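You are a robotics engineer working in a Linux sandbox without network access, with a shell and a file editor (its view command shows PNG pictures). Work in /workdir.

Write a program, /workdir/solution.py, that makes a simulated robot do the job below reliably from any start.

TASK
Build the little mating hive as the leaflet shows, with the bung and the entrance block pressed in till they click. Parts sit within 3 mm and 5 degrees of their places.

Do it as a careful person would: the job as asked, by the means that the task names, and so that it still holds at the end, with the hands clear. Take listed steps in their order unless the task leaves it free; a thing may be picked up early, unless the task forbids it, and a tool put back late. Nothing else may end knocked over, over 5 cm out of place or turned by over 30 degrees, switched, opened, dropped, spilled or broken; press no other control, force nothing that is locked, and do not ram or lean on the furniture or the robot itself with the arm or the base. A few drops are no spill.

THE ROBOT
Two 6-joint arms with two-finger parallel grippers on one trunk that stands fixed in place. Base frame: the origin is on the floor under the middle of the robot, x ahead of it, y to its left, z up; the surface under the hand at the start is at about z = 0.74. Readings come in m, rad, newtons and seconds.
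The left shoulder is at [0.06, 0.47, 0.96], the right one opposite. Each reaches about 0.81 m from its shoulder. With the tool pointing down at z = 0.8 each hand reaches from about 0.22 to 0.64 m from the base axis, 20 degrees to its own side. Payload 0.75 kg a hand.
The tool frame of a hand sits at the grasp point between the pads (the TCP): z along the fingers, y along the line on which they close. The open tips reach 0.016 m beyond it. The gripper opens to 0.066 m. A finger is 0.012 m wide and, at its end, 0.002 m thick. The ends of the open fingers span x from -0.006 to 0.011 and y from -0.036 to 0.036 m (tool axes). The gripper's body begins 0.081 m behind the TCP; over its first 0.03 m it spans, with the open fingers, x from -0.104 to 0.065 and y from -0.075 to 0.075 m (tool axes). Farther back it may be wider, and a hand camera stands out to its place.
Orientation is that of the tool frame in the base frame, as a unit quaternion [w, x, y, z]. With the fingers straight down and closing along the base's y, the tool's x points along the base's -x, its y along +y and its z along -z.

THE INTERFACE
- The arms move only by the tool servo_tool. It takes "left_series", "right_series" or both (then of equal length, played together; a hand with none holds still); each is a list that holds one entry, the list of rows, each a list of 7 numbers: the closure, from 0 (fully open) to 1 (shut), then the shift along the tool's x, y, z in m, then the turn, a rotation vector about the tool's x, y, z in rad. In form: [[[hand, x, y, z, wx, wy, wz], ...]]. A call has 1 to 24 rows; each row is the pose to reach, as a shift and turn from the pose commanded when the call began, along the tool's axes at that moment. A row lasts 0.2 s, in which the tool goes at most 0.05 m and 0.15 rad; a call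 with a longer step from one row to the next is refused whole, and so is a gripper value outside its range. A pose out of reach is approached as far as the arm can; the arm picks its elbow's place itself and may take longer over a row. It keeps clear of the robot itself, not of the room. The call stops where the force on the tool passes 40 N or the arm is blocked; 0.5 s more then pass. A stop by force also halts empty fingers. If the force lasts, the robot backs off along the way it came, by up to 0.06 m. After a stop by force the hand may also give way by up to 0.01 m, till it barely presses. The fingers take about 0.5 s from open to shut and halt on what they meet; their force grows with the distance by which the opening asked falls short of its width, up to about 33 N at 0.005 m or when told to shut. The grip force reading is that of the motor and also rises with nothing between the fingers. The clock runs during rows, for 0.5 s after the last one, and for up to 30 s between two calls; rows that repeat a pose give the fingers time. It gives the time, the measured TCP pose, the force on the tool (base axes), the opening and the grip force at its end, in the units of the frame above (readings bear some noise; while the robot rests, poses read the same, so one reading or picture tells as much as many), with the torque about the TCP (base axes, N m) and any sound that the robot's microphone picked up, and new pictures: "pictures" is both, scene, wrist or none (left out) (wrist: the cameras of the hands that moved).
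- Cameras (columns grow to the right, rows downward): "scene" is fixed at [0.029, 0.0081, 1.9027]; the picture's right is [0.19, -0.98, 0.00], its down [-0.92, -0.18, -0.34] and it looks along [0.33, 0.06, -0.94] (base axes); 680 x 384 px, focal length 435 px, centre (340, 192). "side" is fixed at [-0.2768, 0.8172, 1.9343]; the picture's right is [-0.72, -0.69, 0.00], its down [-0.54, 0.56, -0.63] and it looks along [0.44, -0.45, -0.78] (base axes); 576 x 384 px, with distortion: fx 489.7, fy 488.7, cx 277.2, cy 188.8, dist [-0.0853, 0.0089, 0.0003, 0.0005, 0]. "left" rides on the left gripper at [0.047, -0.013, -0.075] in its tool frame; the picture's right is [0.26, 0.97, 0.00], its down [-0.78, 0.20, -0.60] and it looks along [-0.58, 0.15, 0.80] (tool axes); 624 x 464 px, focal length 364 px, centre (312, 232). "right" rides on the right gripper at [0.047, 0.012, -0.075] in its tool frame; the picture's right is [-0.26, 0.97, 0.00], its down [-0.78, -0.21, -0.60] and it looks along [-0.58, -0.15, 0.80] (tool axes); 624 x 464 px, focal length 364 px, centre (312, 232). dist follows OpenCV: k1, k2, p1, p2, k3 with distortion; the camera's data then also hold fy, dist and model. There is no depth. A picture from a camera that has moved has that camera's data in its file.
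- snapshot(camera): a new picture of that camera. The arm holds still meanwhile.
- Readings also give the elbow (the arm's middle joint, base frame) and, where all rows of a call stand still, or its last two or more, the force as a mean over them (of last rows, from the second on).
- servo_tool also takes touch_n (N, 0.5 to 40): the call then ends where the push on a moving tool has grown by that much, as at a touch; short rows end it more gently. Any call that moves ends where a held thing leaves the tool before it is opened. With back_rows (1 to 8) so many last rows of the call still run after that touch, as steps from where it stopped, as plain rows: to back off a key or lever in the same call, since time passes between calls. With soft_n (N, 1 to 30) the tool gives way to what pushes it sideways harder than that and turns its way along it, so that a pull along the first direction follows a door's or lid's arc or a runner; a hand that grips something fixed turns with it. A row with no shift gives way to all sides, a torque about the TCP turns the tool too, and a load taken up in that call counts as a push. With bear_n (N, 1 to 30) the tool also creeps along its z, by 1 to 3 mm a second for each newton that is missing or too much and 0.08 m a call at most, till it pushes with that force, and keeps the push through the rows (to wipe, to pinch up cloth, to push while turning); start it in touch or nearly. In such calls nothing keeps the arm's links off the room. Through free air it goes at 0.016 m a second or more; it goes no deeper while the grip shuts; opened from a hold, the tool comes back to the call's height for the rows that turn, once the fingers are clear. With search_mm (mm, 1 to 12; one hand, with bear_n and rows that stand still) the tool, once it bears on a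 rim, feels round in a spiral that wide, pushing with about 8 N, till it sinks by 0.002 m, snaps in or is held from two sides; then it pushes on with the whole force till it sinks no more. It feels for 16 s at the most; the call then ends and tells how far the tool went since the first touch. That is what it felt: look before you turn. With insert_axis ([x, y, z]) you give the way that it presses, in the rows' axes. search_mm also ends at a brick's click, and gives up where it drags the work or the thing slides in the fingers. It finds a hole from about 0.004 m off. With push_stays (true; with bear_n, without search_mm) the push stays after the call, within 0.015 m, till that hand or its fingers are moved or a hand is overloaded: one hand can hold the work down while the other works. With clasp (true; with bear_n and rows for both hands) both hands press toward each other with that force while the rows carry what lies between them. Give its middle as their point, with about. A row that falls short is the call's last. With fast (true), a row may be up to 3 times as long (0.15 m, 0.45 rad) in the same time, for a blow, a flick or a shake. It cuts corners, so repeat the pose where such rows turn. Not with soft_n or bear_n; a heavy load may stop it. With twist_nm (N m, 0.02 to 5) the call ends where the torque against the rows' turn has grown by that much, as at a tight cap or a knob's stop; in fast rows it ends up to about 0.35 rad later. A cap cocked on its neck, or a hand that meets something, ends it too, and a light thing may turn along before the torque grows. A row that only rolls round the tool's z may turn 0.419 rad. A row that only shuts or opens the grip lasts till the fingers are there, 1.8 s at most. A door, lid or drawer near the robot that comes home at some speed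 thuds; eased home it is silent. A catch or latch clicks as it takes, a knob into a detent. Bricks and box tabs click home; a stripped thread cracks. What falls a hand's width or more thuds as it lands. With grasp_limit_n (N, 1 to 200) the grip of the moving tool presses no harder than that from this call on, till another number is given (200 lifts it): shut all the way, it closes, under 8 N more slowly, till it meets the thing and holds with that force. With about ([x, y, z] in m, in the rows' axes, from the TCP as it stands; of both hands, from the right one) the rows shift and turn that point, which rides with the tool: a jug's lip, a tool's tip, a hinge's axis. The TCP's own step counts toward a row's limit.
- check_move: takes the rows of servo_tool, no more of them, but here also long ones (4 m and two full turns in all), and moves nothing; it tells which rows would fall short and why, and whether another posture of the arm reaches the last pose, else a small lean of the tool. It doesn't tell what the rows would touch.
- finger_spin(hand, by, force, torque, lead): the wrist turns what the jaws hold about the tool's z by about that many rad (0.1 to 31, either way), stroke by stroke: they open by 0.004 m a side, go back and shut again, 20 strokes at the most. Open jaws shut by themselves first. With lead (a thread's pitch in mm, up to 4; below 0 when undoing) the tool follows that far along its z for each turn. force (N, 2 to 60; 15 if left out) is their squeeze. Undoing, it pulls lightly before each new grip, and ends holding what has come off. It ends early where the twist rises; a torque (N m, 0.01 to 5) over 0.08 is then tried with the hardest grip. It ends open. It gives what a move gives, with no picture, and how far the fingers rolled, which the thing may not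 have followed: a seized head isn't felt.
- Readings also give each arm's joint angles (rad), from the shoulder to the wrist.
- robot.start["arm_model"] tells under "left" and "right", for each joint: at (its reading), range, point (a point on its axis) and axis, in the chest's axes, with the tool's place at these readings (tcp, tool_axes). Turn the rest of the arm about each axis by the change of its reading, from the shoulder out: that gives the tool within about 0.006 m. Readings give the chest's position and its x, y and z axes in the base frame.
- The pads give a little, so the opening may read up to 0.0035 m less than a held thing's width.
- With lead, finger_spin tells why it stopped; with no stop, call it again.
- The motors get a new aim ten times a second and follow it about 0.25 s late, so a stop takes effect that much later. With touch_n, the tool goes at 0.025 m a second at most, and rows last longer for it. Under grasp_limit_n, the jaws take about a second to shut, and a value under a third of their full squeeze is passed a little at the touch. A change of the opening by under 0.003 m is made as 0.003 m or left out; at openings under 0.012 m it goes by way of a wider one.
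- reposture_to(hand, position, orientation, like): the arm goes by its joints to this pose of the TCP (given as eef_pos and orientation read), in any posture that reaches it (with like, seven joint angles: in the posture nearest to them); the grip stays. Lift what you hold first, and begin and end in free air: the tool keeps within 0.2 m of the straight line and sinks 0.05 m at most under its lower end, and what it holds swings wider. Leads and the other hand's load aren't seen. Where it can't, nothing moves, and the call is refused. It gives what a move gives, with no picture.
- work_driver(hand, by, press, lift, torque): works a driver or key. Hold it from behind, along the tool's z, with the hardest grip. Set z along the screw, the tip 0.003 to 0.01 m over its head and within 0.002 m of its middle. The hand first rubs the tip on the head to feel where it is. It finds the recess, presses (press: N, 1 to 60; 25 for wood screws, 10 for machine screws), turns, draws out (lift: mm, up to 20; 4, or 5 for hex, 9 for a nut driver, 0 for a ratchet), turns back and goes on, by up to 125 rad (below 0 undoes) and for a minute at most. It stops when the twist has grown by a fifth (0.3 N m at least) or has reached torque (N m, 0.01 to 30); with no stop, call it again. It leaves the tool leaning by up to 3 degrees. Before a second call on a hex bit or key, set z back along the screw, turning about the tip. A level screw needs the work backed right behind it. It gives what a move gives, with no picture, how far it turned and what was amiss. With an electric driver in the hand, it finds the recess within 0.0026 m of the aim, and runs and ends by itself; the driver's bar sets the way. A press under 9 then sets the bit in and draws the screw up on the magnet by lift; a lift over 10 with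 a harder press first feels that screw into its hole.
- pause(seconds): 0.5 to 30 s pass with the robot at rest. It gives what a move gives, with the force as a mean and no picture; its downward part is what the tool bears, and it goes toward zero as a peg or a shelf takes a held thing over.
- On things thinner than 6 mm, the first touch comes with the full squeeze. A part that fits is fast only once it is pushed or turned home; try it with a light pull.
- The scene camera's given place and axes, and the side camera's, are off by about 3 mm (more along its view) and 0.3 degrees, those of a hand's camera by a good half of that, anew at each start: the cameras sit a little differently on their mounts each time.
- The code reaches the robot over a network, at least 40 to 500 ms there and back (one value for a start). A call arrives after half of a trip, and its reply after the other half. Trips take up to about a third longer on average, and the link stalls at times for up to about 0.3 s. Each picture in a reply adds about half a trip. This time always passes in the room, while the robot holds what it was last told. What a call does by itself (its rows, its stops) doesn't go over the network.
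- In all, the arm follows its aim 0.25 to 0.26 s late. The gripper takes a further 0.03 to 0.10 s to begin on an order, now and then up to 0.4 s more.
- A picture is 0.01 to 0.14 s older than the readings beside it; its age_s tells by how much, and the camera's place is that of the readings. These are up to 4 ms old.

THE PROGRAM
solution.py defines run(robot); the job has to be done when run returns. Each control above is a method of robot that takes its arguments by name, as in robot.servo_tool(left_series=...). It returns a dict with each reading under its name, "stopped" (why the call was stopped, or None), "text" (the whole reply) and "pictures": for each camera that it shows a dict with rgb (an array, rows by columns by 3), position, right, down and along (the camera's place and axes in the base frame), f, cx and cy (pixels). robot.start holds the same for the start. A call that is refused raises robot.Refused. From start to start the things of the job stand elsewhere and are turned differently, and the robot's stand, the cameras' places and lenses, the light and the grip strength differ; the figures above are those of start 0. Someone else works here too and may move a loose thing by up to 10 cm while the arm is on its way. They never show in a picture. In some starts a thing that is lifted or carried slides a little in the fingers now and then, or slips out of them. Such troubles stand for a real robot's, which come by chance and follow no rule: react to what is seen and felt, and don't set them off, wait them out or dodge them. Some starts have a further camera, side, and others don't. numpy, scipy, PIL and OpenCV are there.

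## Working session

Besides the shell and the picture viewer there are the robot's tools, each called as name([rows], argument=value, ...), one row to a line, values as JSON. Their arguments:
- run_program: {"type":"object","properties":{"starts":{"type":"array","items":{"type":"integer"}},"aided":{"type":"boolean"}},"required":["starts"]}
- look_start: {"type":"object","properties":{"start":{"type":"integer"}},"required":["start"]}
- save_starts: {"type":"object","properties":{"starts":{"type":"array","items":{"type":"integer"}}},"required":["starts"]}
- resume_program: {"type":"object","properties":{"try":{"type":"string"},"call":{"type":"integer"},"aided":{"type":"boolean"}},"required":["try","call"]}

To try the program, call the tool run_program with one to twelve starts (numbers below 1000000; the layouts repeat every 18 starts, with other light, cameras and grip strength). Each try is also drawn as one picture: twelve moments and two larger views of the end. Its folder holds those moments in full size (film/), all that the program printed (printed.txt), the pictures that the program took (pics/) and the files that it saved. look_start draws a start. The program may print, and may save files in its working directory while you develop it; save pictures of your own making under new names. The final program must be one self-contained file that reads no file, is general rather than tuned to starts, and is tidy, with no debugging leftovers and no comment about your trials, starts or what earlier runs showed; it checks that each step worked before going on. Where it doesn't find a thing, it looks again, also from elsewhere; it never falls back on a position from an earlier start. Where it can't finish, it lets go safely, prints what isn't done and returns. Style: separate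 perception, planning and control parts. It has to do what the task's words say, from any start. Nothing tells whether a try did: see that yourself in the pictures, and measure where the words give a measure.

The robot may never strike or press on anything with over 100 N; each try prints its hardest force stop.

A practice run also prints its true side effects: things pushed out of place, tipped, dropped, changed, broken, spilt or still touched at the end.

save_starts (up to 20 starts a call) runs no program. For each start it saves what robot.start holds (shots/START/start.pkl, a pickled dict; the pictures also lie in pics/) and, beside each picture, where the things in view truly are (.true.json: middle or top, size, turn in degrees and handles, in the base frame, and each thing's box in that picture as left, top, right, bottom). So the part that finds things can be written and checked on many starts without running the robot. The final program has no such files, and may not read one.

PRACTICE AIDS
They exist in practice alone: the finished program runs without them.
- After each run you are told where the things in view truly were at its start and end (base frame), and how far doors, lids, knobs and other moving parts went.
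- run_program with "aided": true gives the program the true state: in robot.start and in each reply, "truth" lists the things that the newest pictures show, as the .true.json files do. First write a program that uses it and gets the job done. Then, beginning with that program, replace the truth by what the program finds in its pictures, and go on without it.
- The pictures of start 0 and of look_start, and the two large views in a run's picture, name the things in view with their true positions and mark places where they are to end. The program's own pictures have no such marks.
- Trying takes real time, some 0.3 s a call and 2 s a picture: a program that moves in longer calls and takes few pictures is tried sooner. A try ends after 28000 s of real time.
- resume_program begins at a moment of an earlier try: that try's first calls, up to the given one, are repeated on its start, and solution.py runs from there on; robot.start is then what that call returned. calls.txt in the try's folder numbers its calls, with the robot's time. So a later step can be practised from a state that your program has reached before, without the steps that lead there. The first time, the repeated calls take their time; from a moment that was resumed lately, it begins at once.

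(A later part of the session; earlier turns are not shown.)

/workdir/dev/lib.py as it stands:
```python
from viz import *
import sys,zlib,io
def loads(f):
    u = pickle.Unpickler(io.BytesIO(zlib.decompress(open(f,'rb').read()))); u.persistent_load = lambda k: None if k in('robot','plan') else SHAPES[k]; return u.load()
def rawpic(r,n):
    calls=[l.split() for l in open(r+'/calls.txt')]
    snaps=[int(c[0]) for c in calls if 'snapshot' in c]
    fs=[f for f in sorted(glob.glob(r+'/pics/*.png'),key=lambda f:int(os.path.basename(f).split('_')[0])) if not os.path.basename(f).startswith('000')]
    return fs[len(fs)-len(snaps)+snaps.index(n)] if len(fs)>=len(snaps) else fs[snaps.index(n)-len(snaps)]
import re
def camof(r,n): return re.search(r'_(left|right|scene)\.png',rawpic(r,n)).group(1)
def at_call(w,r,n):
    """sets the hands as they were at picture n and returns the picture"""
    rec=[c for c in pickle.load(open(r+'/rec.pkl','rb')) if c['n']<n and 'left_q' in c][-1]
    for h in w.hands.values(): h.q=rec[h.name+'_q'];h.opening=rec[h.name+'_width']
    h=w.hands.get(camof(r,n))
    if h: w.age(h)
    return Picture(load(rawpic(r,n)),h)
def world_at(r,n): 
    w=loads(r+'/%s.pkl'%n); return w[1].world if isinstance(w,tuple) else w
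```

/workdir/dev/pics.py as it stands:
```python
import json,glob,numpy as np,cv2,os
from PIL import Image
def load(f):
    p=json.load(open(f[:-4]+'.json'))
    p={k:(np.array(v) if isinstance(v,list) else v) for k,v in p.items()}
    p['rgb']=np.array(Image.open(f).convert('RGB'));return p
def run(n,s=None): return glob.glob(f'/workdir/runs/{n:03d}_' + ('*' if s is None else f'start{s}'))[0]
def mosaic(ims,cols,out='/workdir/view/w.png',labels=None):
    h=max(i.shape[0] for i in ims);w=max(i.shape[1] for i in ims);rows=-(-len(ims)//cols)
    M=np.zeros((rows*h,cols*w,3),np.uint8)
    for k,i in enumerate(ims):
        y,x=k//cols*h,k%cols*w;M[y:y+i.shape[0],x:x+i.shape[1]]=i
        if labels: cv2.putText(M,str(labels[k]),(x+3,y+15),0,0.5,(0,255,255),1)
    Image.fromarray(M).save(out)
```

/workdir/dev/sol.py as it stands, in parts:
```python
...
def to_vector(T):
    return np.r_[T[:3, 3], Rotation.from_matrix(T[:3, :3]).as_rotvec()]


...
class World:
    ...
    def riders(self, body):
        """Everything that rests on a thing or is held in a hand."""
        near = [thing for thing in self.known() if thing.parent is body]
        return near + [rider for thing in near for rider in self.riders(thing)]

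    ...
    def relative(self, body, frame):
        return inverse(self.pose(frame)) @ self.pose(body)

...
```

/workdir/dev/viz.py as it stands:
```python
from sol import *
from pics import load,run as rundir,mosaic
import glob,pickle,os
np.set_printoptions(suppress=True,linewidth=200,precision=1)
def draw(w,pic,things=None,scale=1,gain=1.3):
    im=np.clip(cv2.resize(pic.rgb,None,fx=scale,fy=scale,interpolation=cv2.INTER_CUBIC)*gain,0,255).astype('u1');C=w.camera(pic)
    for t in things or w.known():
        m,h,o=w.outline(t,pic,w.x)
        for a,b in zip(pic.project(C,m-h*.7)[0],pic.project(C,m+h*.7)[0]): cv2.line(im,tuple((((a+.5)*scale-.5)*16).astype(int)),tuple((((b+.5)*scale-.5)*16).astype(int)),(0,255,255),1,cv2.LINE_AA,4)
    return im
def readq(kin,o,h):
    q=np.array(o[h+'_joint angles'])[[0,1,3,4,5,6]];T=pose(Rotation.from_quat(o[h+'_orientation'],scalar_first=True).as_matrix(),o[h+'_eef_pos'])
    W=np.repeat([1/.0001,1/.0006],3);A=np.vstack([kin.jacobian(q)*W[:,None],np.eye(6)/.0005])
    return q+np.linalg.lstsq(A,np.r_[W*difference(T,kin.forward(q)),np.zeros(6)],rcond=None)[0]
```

```bash
cd /workdir; awk '/CHECKPOINT back wall/{f=1} f{print; n++} n>62{exit}' runs/032_start59/log.txt | cut -c1-200| sed 's/  */ /g'; cat dev/ov.py | head -20
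```

```text
102 251s CHECKPOINT back wall
102 251s build back wall
103 251s glance rack 0.57 ~0/0, holder 0.69 ~5/0, block 0.77 ~4/-0, feeder 0.68 ~0/0, bung 0.75 ~3/-105, roof 0.84 ~0/-0
103 251s sight back wall left
105 263s fit back wall [105] 0.98 chi 11/22 ba0.96x148 ra1.00x101 ri0.99x30 fr1.00x69 
105 263s pick left back wall
108 272s fit back wall [108] 0.95 chi 3/17 ba0.94x150 ra0.97x139 fr0.97x105 
114 281s close err [ -0.6 -4.4 -1. 387. 1. 0.3] lean 0 pad [ 4. -4. 77.] q [ 20 96 82 -5 99 169] width 24.2
119 291s !! ['stopped in row 6 (left hand): the held thing left the tool; the commanded pose is now the measured one'] ('left', [0.6435, 0.3553, 0.9371], [12.9, -3.4, 3.9], 0.0)
119 291s TROUBLE in pick stopped in row 6 (left hand): the held thing left the tool; the commanded pose is now the measured one
119 291s CHECKPOINT recover
119 291s recover
125 304s CHECKPOINT back wall
125 304s build back wall
125 304s find_fallen back wall
125 304s sight back wall
127 309s fit back wall [127] 0.68 chi 66/23 ba1.00x96 ra0.36x94 ri0.71x33 fr0.47x64 
128 309s glance floor 0.51 ~3/1, holder 0.70 ~5/0, feeder 0.68 ~0/-0, crown 0.60 ~2/0, bung 0.75 ~3/52, roof 0.84 ~0/0
128 309s sight back wall left
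130 315s FAIL back wall [130] 0.56 chi 33/24 ba0.97x77 ra0.33x81 le0.51x28 ri0.51x39 fr0.38x59 
130 315s FAIL rack [130] 0.56 chi 33/24 ra0.32x82 ba0.97x77 le0.50x28 ri0.51x39 fr0.39x59 
130 315s s-FAIL rack [130] 0.57 chi 28/23 ra0.54x98 ba0.54x89 le0.82x23 ri0.75x35 fr0.43x60 =0
130 315s FAIL rack [130] 0.33 chi 4/5 ra0.33x84 
130 315s det rack 0.38 ~15/3
130 315s s-FAIL rack [130] 0.58 chi 39/24 ra0.31x78 ba0.97x80 le0.52x28 ri0.56x39 fr0.40x58 =0
132 324s FAIL back wall [132] 0.59 chi 24/24 ba0.96x89 ra0.37x63 le0.41x33 ri0.38x37 fr0.35x54 
132 324s FAIL rack [132] 0.57 chi 23/24 ra0.37x63 ba0.97x84 le0.37x33 ri0.38x37 fr0.34x58 
132 324s s-fit rack [132] 0.66 chi 49/22 ra0.92x76 ba0.53x94 le0.58x29 ri0.95x30 fr0.34x59 =36
132 324s FAIL back wall [132] 0.66 chi 9/22 ba0.51x94 ra0.95x76 le0.63x29 ri0.93x30 fr0.31x58 
132 324s s-fit back wall [132] 0.85 chi 32/22 ba0.98x90 ra0.95x77 le0.62x29 ri0.93x29 fr0.39x68 =86
132 324s s-fit back wall [132] 0.84 chi 31/22 ba0.99x90 ra0.95x77 le0.62x29 ri0.93x29 fr0.36x68 =86
132 324s s-fit back wall [132] 0.85 chi 39/22 ba0.98x90 ra0.95x77 le0.62x29 ri0.93x29 fr0.39x68 =86
132 324s TROUBLE in build the back wall cannot be reached
132 324s CHECKPOINT recover
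132 324s recover
138 344s glance floor 0.52 ~3/1, rack 0.54 @623 374 -95, holder 0.67 ~5/0, block 0.76 ~4/-0, feeder 0.68 ~0/-0, crown 0.62 ~2/0, bung 0.78 ~3/-105, roof 0.84 ~0/0
138 344s calibrate 0.15
138 344s sight floor right
141 357s fit floor [141] 0.93 chi 1/6 fl0.93x345 
141 357s sight floor right
143 361s fit floor [143] 0.93 chi 2/6 fl0.93x422 
143 361s sight floor left
147 375s fit floor [147] 0.91 chi 1/6 fl0.91x445 
147 375s sight floor left
149 379s fit floor [149] 0.91 chi 1/6 fl0.91x347 
149 379s CHECKPOINT back wall
149 379s build back wall
150 379s glance rack 0.53 @623 377 -95, holder 0.70 ~5/0, feeder 0.69 ~0/-0, bung 0.75 ~3/-105, roof 0.84 ~0/0
150 379s sight back wall left
152 386s fit back wall [152] 0.80 chi 14/22 ba0.97x93 ra0.93x97 le0.33x26 ri1.00x35 fr0.35x66 
152 386s TROUBLE in build the back wall cannot be reached
152 386s CHECKPOINT recover
152 386s recover
155 394s CHECKPOINT back wall
155 394s build back wall
156 394s glance floor 0.50 ~2/1, rack 0.53 ~5/2, holder 0.66 ~5/0, block 0.77 ~4/-0, feeder 0.68 ~0/-0, crown 0.62 ~2/0, bung 0.77 ~4/112, roof 0.84 ~0/0
156 394s sight back wall left
158 403s fit back wall [158] 0.82 chi 8/23 ba0.99x93 ra0.96x97 le0.28x26 ri1.00x35 fr0.39x66 
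158 403s TROUBLE in build the back wall cannot be reached
158 403s CHECKPOINT recover
158 403s recover
164 421s glance floor 0.51 ~2/1, rack 0.51 ~7/2, holder 0.68 ~5/0, block 0.76 ~4/-0, feeder 0.68 ~0/-0, crown 0.63 ~2/0, bung 0.76 ~0/-0, roof 0.84 ~0/0
164 421s calibrate 0.15
from pics import *
import sys
# usage: ov.py RUN START cols n1 n2 ...   (overlays o*.jpg; prefix r for the raw picture)
r=run(int(sys.argv[1]),sys.argv[2]);ims=[];lab=[]
calls=[l.split() for l in open(r+'/calls.txt')]
def raw(n):
    snaps=[int(c[0]) for c in calls if 'snapshot' in c]
    fs=[f for f in sorted(glob.glob(r+'/pics/*.png'),key=lambda f:int(os.path.basename(f).split('_')[0])) if not os.path.basename(f).startswith('000')]
    return fs[len(fs)-len(snaps)+snaps.index(n)] if len(fs)>=len(snaps) else fs[snaps.index(n)-len(snaps)]
if __name__=='__main__':
    for a in sys.argv[4:]:
        f=raw(int(a[1:])) if a[0]=='r' else r+'/o%04d.jpg'%int(a)
        if not os.path.exists(f): f=raw(int(a))
        ims.append(np.array(Image.open(f).convert('RGB')));lab.append(a)
    mosaic(ims,int(sys.argv[3]),labels=lab)
```

```bash
cd /workdir/dev; python ov.py 32 59 2 108 r127 r132 152; python - <<'E'
from lib import *
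for r,ck in (('032_start59','ck0152'),('030_start47','ck0188')):
    w=world_at('/workdir/runs/'+r,ck)
    for t in w.riders(w['rack']): print(r,t.name,to_vector(w.relative(t,w['rack']))*1e3)
E
```

```text
032_start59 back wall [14.6 32.5  7.2 -5.1 -1.8  5.1]
032_start59 left wall [-67.6 -55.4   8.  -41.4  -6.    6.6]
032_start59 right wall [ 67.7 -55.9   7.8  -9.9  -2.8  -0.2]
032_start59 front wall [ -1.3  -0.9   8.2 -71.4   3.2   2. ]
030_start47 back wall [ -1.3  57.3  16.5 350.9  -1.6   3.3]
030_start47 left wall [-68.4 -56.    8.   -7.2  -2.1  -1. ]
030_start47 right wall [ 68.1 -56.    8.   -8.7  -4.1   0.2]
030_start47 front wall [-0.6  0.8  8.  -4.  -3.4  0.1]
```

View /workdir/view/w.png

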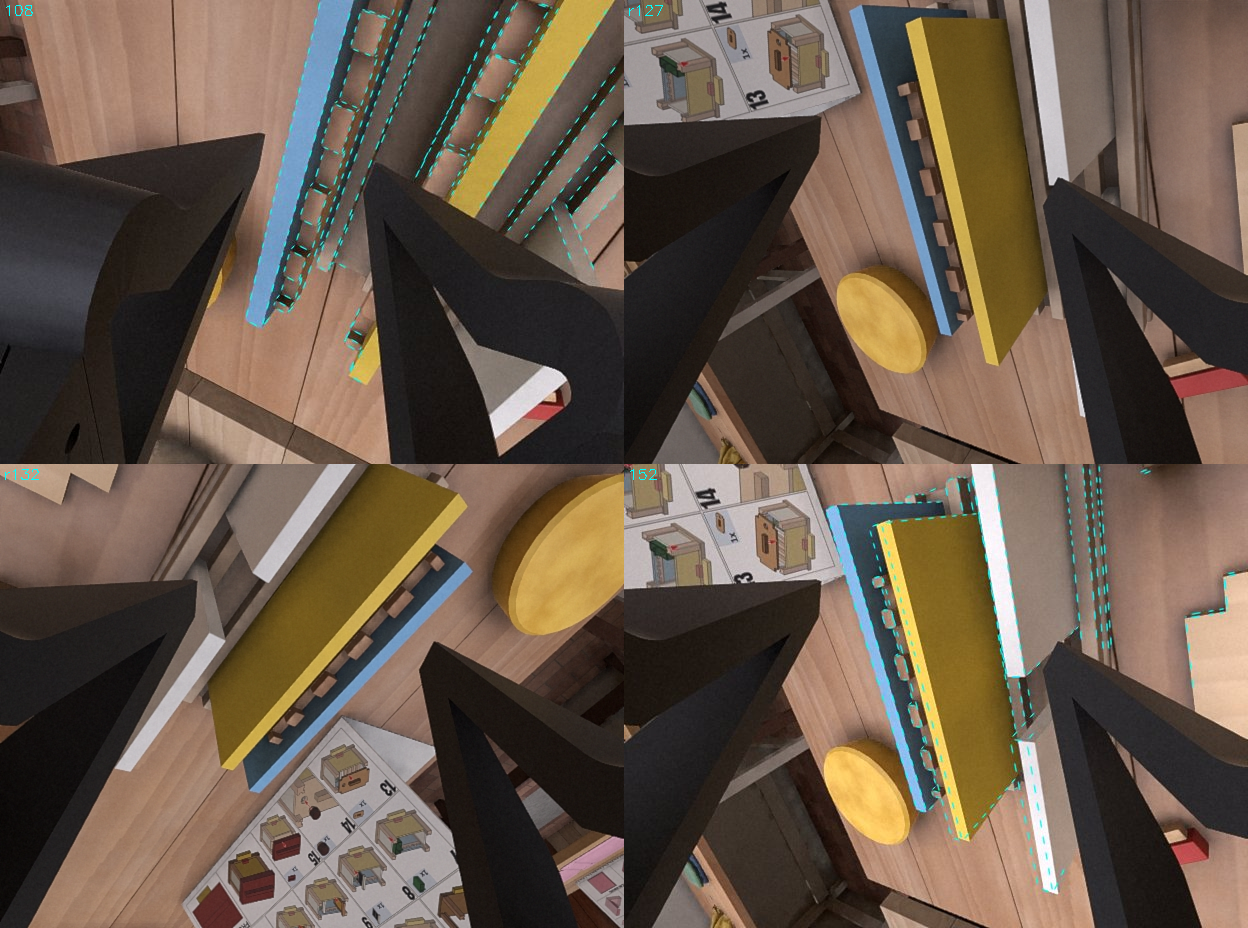

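```bash
cd /workdir/dev; cat > t_lift.py <<'E'
from lib import *
np.set_printoptions(suppress=True,precision=1,linewidth=200)
r=glob.glob('/workdir/runs/%03d_start%s'%(int(sys.argv[1]),sys.argv[2]))[0]; a,b=int(sys.argv[3]),int(sys.argv[4])
for c in pickle.load(open(r+'/rec.pkl','rb')):
    if a<=c['n']<=b:
        for h in c['moved']: print(c['n'],'%.1f'%c['time'],h[0],np.array(c[h+'_eef_pos'])*1e3,np.array(c[h+'_ft_force']),'w %.1f'%(c[h+'_width']*1e3),'f',c[h+'_finger_force'],c['opts'],(c['stopped'] or '')[:60],c.get('heard',''))
E
python t_lift.py 32 59 112 121; echo; python t_lift.py 30 47 172 178; echo; grep -n "close err" ../runs/029_start41/log.txt | head -3 | cut -c1-200;  python t_lift.py 29 41 104 116; ls ../runs/032_start59/film | head -20
```

```text
112 278.6 l [690.2 356.9 834.6] [-26.5   3.8   2.5] w 30.8 f 0.1 {}  
113 279.6 l [691.8 355.6 836.1] [-28.8   5.5   0.8] w 30.8 f 0.0 {}  
114 281.3 l [691.  354.5 835.8] [-3.9  1.9  3.5] w 24.2 f 9.0 {'grasp_limit_n': 10}  
115 284.0 l [665.8 355.8 837.5] [31.9 -5.  -6.5] w 18.3 f 9.1 {}  
116 285.8 l [658.7 355.4 841.7] [16.7 -1.9 -9.9] w 17.5 f 9.4 {}  
117 287.5 l [658.5 353.1 865.1] [19.2 -4.2 -5.7] w 16.8 f 8.0 {}  
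118 288.7 l [659.4 353.1 867.9] [17.3 -3.7 -6. ] w 16.4 f 24.7 {'grasp_limit_n': 200}  
119 291.2 l [643.5 355.3 937.1] [12.9 -3.4  3.9] w 0.0 f 19.7 {} stopped in row 6 (left hand): the held thing left the tool;  
120 292.5 r [ 229.6 -451.5 1098.1] [1.2 1.2 0.4] w 65.9 f 0.0 {}  
121 293.8 l [643.4 355.4 936.7] [10.4 -1.8  3.1] w 0.0 f 19.4 {'grasp_limit_n': 200}  

172 398.3 l [551.8 453.8 834.8] [-19.   -0.2   1.3] w 31.0 f 0.1 {}  
173 399.4 l [555.2 454.2 838.7] [-6.1 -0.2 -8.2] w 31.0 f 0.1 {}  
174 401.0 l [555.7 454.2 840.2] [-9.4 -0.9 -1. ] w 16.6 f 28.0 {'grasp_limit_n': 200}  
175 402.8 l [556.5 453.8 864.8] [-2.3 -0.5 -9.3] w 8.3 f 28.3 {}  
176 405.0 l [558.6 454.3 946.2] [-2.1 -0.1 -8.3] w 8.3 f 28.0 {}  
178 407.1 r [ 246.4 -359.1  929.3] [-0.2  0.3  0.2] w 65.9 f 0.0 {}  

34:35 79s     close err [-0.5  0.4  0.8 -2.3 -0.5 -3. ] lean 0 pad [ 0.  0. 15.] q [  39   49  196    1   69 -147] width 17.3
47:56 109s     close err [ 0.2 -0.2  1.2  3.3  1.3 -2.4] lean 0 pad [ 0. -9.  9.] q [ 85  70 156   0  87 126] width 46.7
81:117 213s    close err [  1.1  -3.9  -2.2 383.    0.8   7.3] lean 0 pad [ 4. -4. 77.] q [ 20  96  81  -4 100 168] width 23.8
107 198.0 l [590.1 389.7 922. ] [-15.2   2.7  -0.3] w 65.8 f 0.1 {}  
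109 202.5 l [637.1 373.4 916.2] [-21.6   5.   -1.5] w 30.7 f 0.0 {}  
110 206.1 l [673.6 357.1 872.2] [-9.1  1.6  2.3] w 30.7 f 0.0 {}  
112 207.3 l [673.4 356.4 876. ] [30.8 -6.1 -1.5] w 30.7 f 0.1 {}  
114 208.8 l [678.9 356.1 865.7] [-26.    4.9   1.1] w 30.7 f 0.1 {}  
115 210.4 l [689.5 354.  836.7] [-26.4   5.5   1.4] w 30.7 f 0.0 {}  
116 211.1 l [690.7 353.7 837. ] [-29.3   5.    0.3] w 30.7 f 0.0 {}  
00_0s.png
01_38s.png
02_64s.png
03_100s.png
04_135s.png
05_173s.png
06_237s.png
07_272s.png
08_366s.png
09_456s.png
10_497s.png
11_544s.png
```

```bash
cd /workdir/dev; for a in "30 47 176 181" "28 20 196 204" "29 38 127 135" "29 38 788 796" "24 23 190 198" "27 41 104 112" "26 12 28 35"; do echo "== $a"; python t_lift.py $a | cut -c1-170; done; python ov.py 30 47 2 r171 r177
```

```text
== 30 47 176 181
176 405.0 l [558.6 454.3 946.2] [-2.1 -0.1 -8.3] w 8.3 f 28.0 {}  
178 407.1 r [ 246.4 -359.1  929.3] [-0.2  0.3  0.2] w 65.9 f 0.0 {}  
179 408.5 l [559.1 455.  949.2] [ 4.7 -0.7 -6.3] w 8.3 f 28.3 {'grasp_limit_n': 200}  
180 410.1 l [559.4 454.9 949.8] [ 3.7 -0.4 -6.1] w 18.4 f 0.1 {}  
181 413.7 r [ 230.6 -467.9 1089.1] [ 0.7  2.9 -8.4] w 65.9 f 0.0 {}  
== 28 20 196 204
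197 383.1 l [501.3 509.5 867.7] [3.  1.  6.7] w 22.6 f 0.1 {}  
198 384.0 l [501.3 508.5 866.9] [2.  0.5 5.3] w 22.6 f 0.0 {}  
199 385.6 l [501.8 500.2 839.5] [3.1 1.9 5.9] w 22.6 f 0.0 {}  
200 386.9 l [501.7 499.7 838. ] [7.7 1.8 8.7] w 7.9 f 33.2 {'grasp_limit_n': 200}  
201 388.4 l [502.5 497.9 865.3] [-2.2 -0.2 -9.8] w 7.9 f 33.2 {}  
202 390.4 l [503.  499.2 924.3] [6.4 1.5 2.4] w 0.0 f 25.6 {} stopped in row 5 (left hand): the held thing left the tool;  
203 391.7 r [ 229.6 -454.  1094.1] [ 1.6 -1.5  4. ] w 66.0 f 0.1 {}  
204 392.8 l [502.8 499.1 924. ] [5.3 0.9 2.4] w 0.0 f 25.8 {'grasp_limit_n': 200}  
== 29 38 127 135
127 271.8 l [619.2 435.8 869.9] [ 6.4 -2.   5.3] w 31.0 f 0.0 {}  
128 273.3 l [621.1 440.6 839.1] [ 5.8 -1.2  6.4] w 31.0 f 0.1 {}  
129 274.2 l [622.1 440.5 838. ] [-23.9   3.    1.5] w 31.0 f 0.1 {}  
130 276.3 l [623.2 441.2 838.4] [-19.9   2.    0.6] w 17.6 f 7.9 {'grasp_limit_n': 10}  
131 278.1 l [617.2 441.2 848.6] [ 1.   0.1 -9.3] w 16.9 f 8.4 {}  
132 280.0 l [617.8 441.3 867.1] [-9.   1.1 -1.3] w 5.8 f 0.2 {} stopped in row 2 (left hand): the held thing left the tool;  
133 281.3 r [ 320.  -283.8  922.3] [-0.6 -0.2 -0.2] w 65.9 f 0.0 {}  
134 282.5 l [617.8 441.  867. ] [-6.4  1.5 -0.3] w 0.0 f 7.6 {'grasp_limit_n': 200}  
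135 283.8 l [617.7 441.2 867. ] [11.6 -1.5  3.1] w 10.1 f 0.0 {}  
== 29 38 788 796
789 1245.6 l [389.8 483.9 798.6] [ 3.5 -0.3  5.6] w 30.6 f 0.1 {}  
790 1247.4 l [388.1 481.9 766.7] [2.1 2.  6.5] w 30.6 f 0.0 {}  
791 1248.5 l [391.6 484.3 769.7] [-1.1  0.2 -8.3] w 30.6 f 0.1 {}  
792 1249.4 l [390.8 482.9 768.2] [-4.9  0.   4.4] w 30.6 f 0.0 {}  
793 1250.7 l [390.4 482.5 768.1] [-12.2   2.    4.2] w 17.3 f 30.0 {'grasp_limit_n': 200}  
794 1253.3 l [389.9 481.8 796.2] [2.1 0.8 0.9] w 0.0 f 23.4 {} stopped in row 6 (left hand): the held thing left the tool;  
795 1254.4 r [ 227.3 -452.7 1096.9] [ 0.7 -2.4 -0.7] w 65.9 f 0.0 {}  
796 1255.5 l [389.9 481.7 796.1] [0.8 0.3 0.9] w 0.0 f 23.7 {'grasp_limit_n': 200}  
== 24 23 190 198
191 359.6 l [639.8 370.1 874.5] [18.1 -2.2 -5. ] w 30.9 f 0.0 {}  
193 361.6 l [643.  366.7 866.2] [-3.4  1.3  4.4] w 30.9 f 0.0 {}  
194 363.3 l [649.3 360.2 836.2] [-23.    3.2   2.5] w 30.9 f 0.1 {}  
195 365.4 l [650.  359.1 836.4] [-8.6  1.5  4. ] w 19.6 f 8.1 {'grasp_limit_n': 10}  
196 367.1 l [648.3 358.6 854.5] [ 2.3 -0.8 -8.9] w 16.8 f 5.0 {}  
197 368.4 l [650.1 358.  858.5] [-2.7  0.3 -8.9] w 16.3 f 26.0 {'grasp_limit_n': 200}  
198 370.5 l [639.7 358.9 919.2] [-20.7   3.2  -4.7] w 0.0 f 20.2 {} stopped in row 5 (left hand): the held thing left the tool;  
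== 27 41 104 112
105 200.6 l [679. 356. 866.] [-26.1   3.5   0.2] w 30.7 f 0.1 {}  
106 202.2 l [690.5 355.3 839. ] [-27.9   3.8   1.5] w 30.7 f 0.0 {}  
107 203.7 l [692.1 355.4 839.2] [-29.3   4.7   2.7] w 23.8 f 9.0 {'grasp_limit_n': 10}  
108 205.5 l [682.6 356.3 859.1] [25.2 -4.8 -4.1] w 15.5 f 0.0 {}  
109 206.4 l [681.8 356.6 859.6] [1.  0.  0.4] w 0.0 f 25.7 {} stopped in row 1 (left hand): the held thing left the tool;  
110 207.4 r [ 226.3 -447.6 1099.1] [ 0.5 -0.5 -0.3] w 66.0 f 0.0 {}  
111 208.3 l [681.9 356.5 859.6] [0.7 0.2 0.7] w 0.0 f 25.7 {'grasp_limit_n': 200}  
112 209.5 l [681.4 356.  859.7] [-17.1   3.2  -2.6] w 10.0 f 0.1 {}  
== 26 12 28 35
28 79.5 l [250.4 -53.2 839.6] [ 0.6 -7.3  8. ] w 5.1 f 33.3 {'grasp_limit_n': 200}  
29 81.2 l [250.9 -53.8 864.2] [-1.2 -0.7 -9.3] w 5.1 f 33.0 {}  
30 82.3 l [250.7 -53.6 865. ] [ 0.6 -1.4 -9.5] w 5.1 f 32.9 {}  
32 85.7 l [349.1  -8.6 979.1] [ 0.7 -2.9  0.3] w 0.0 f 23.2 {} stopped in row 6 (left hand): the held thing left the tool;  
33 87.0 r [ 227.4 -449.2 1093.2] [0.1 0.6 0.9] w 65.9 f 0.1 {}  
34 88.2 l [349.   -8.6 979. ] [ 0.3 -1.9  1.3] w 0.0 f 23.2 {'grasp_limit_n': 200}  
35 89.7 l [349.5  -8.3 979. ] [ 2.4 -4.9  2.3] w 10.1 f 0.1 {}  Traceback (most recent call last):
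  File "/workdir/dev/ov.py", line 12, in <module>
    f=raw(int(a[1:])) if a[0]=='r' else r+'/o%04d.jpg'%int(a)
      ~~~^^^^^^^^^^^^
  File "/workdir/dev/ov.py", line 9, in raw
    return fs[len(fs)-len(snaps)+snaps.index(n)] if len(fs)>=len(snaps) else fs[snaps.index(n)-len(snaps)]
                                 ~~~~~~~~~~~^^^
ValueError: 171 is not in list
```

View /workdir/view/w.png

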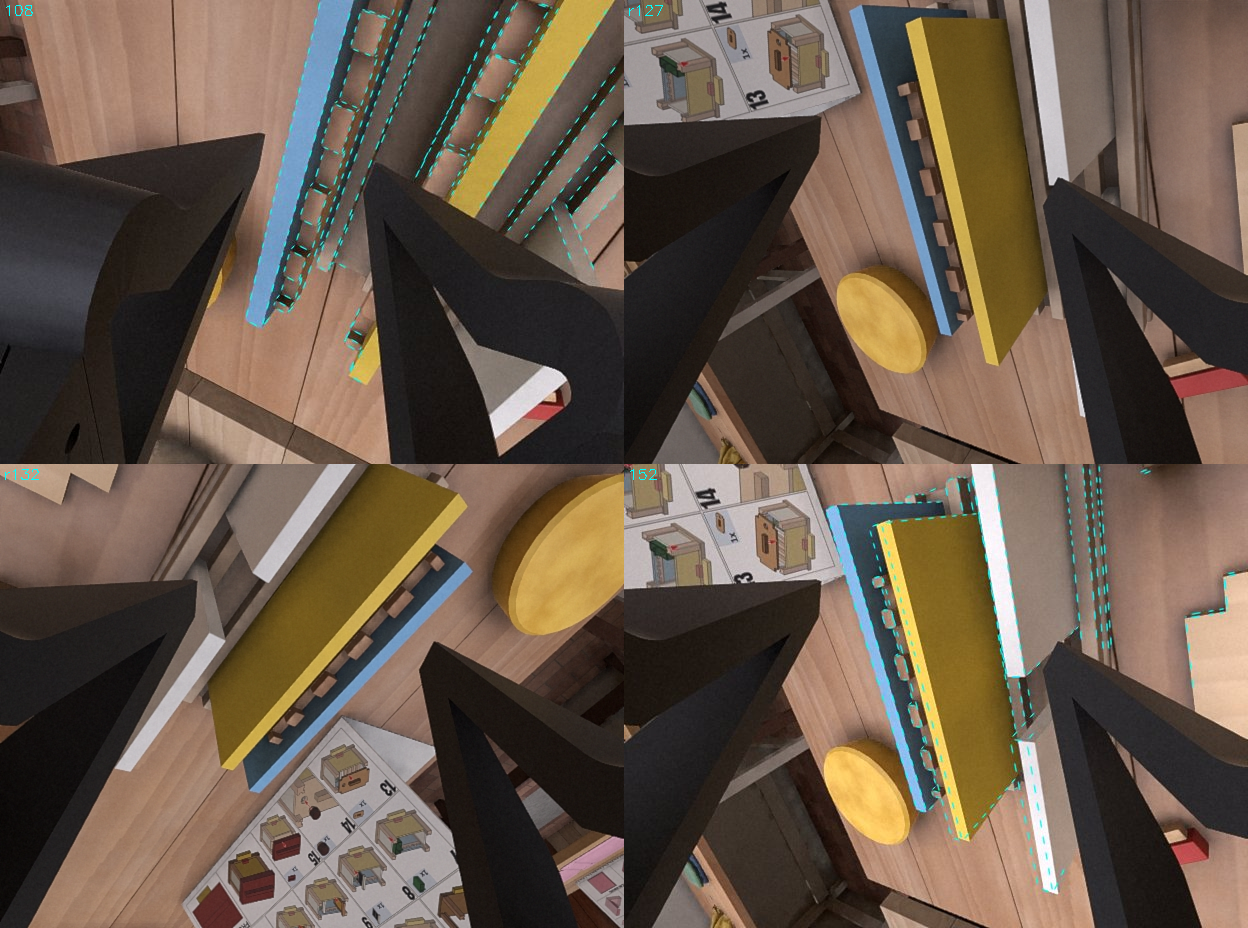

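```bash
cd /workdir/dev; grep -n snapshot ../runs/030_start47/calls.txt | awk '$1+0>165 && $1+0<186' | cut -c1-60; python ov.py 30 47 2 r169 r177 || python ov.py 30 47 2 r177
```

```text
166:166 390.3 s snapshot
168:168 392.4 s snapshot
177:177 405.4 s snapshot
185:185 425.3 s snapshotTraceback (most recent call last):
  File "/workdir/dev/ov.py", line 12, in <module>
    f=raw(int(a[1:])) if a[0]=='r' else r+'/o%04d.jpg'%int(a)
      ~~~^^^^^^^^^^^^
  File "/workdir/dev/ov.py", line 9, in raw
    return fs[len(fs)-len(snaps)+snaps.index(n)] if len(fs)>=len(snaps) else fs[snaps.index(n)-len(snaps)]
                                 ~~~~~~~~~~~^^^
ValueError: 169 is not in list
```

View /workdir/view/w.png

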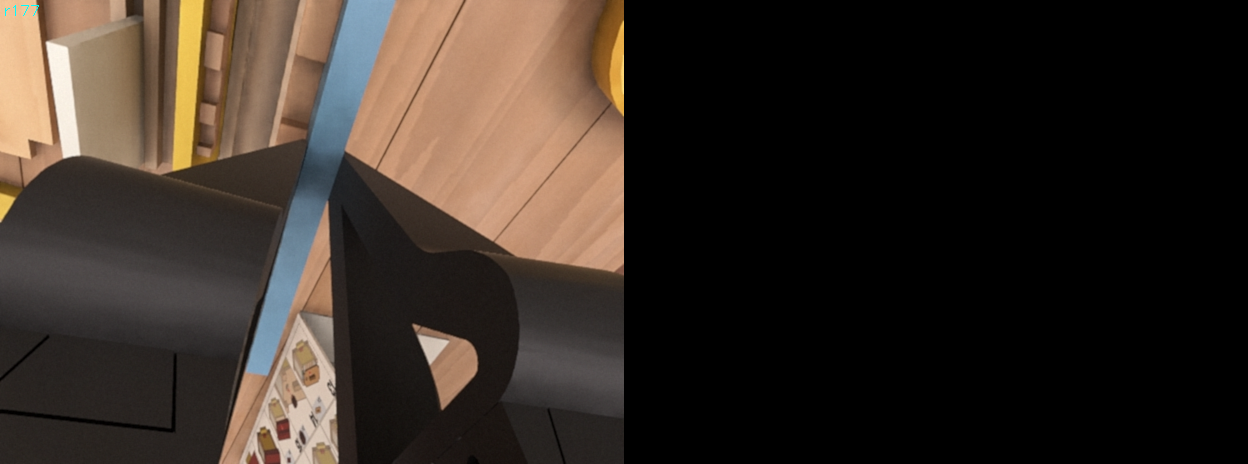

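```bash
cd /workdir/dev; python - <<'E'
from lib import *
ims=[]
for r,a in (('024_start23',201),('028_start20',206),('026_start12',37)):
    r='/workdir/runs/'+r
    snaps=[int(l.split()[0]) for l in open(r+'/calls.txt') if 'snapshot' in l]
    ns=[n for n in snaps if n>a and 'scene' not in rawpic(r,n)][:3]; print(r,ns)
    ims.append(np.hstack([cv2.resize(cv2.imread(rawpic(r,n)),(468,348)) for n in ns]))
cv2.imwrite('/workdir/view/w.png',np.vstack(ims))
E
```

```text
/workdir/runs/024_start23 [204, 206, 208]
/workdir/runs/028_start20 [208, 210, 212]
/workdir/runs/026_start12 [44, 46, 48]
```

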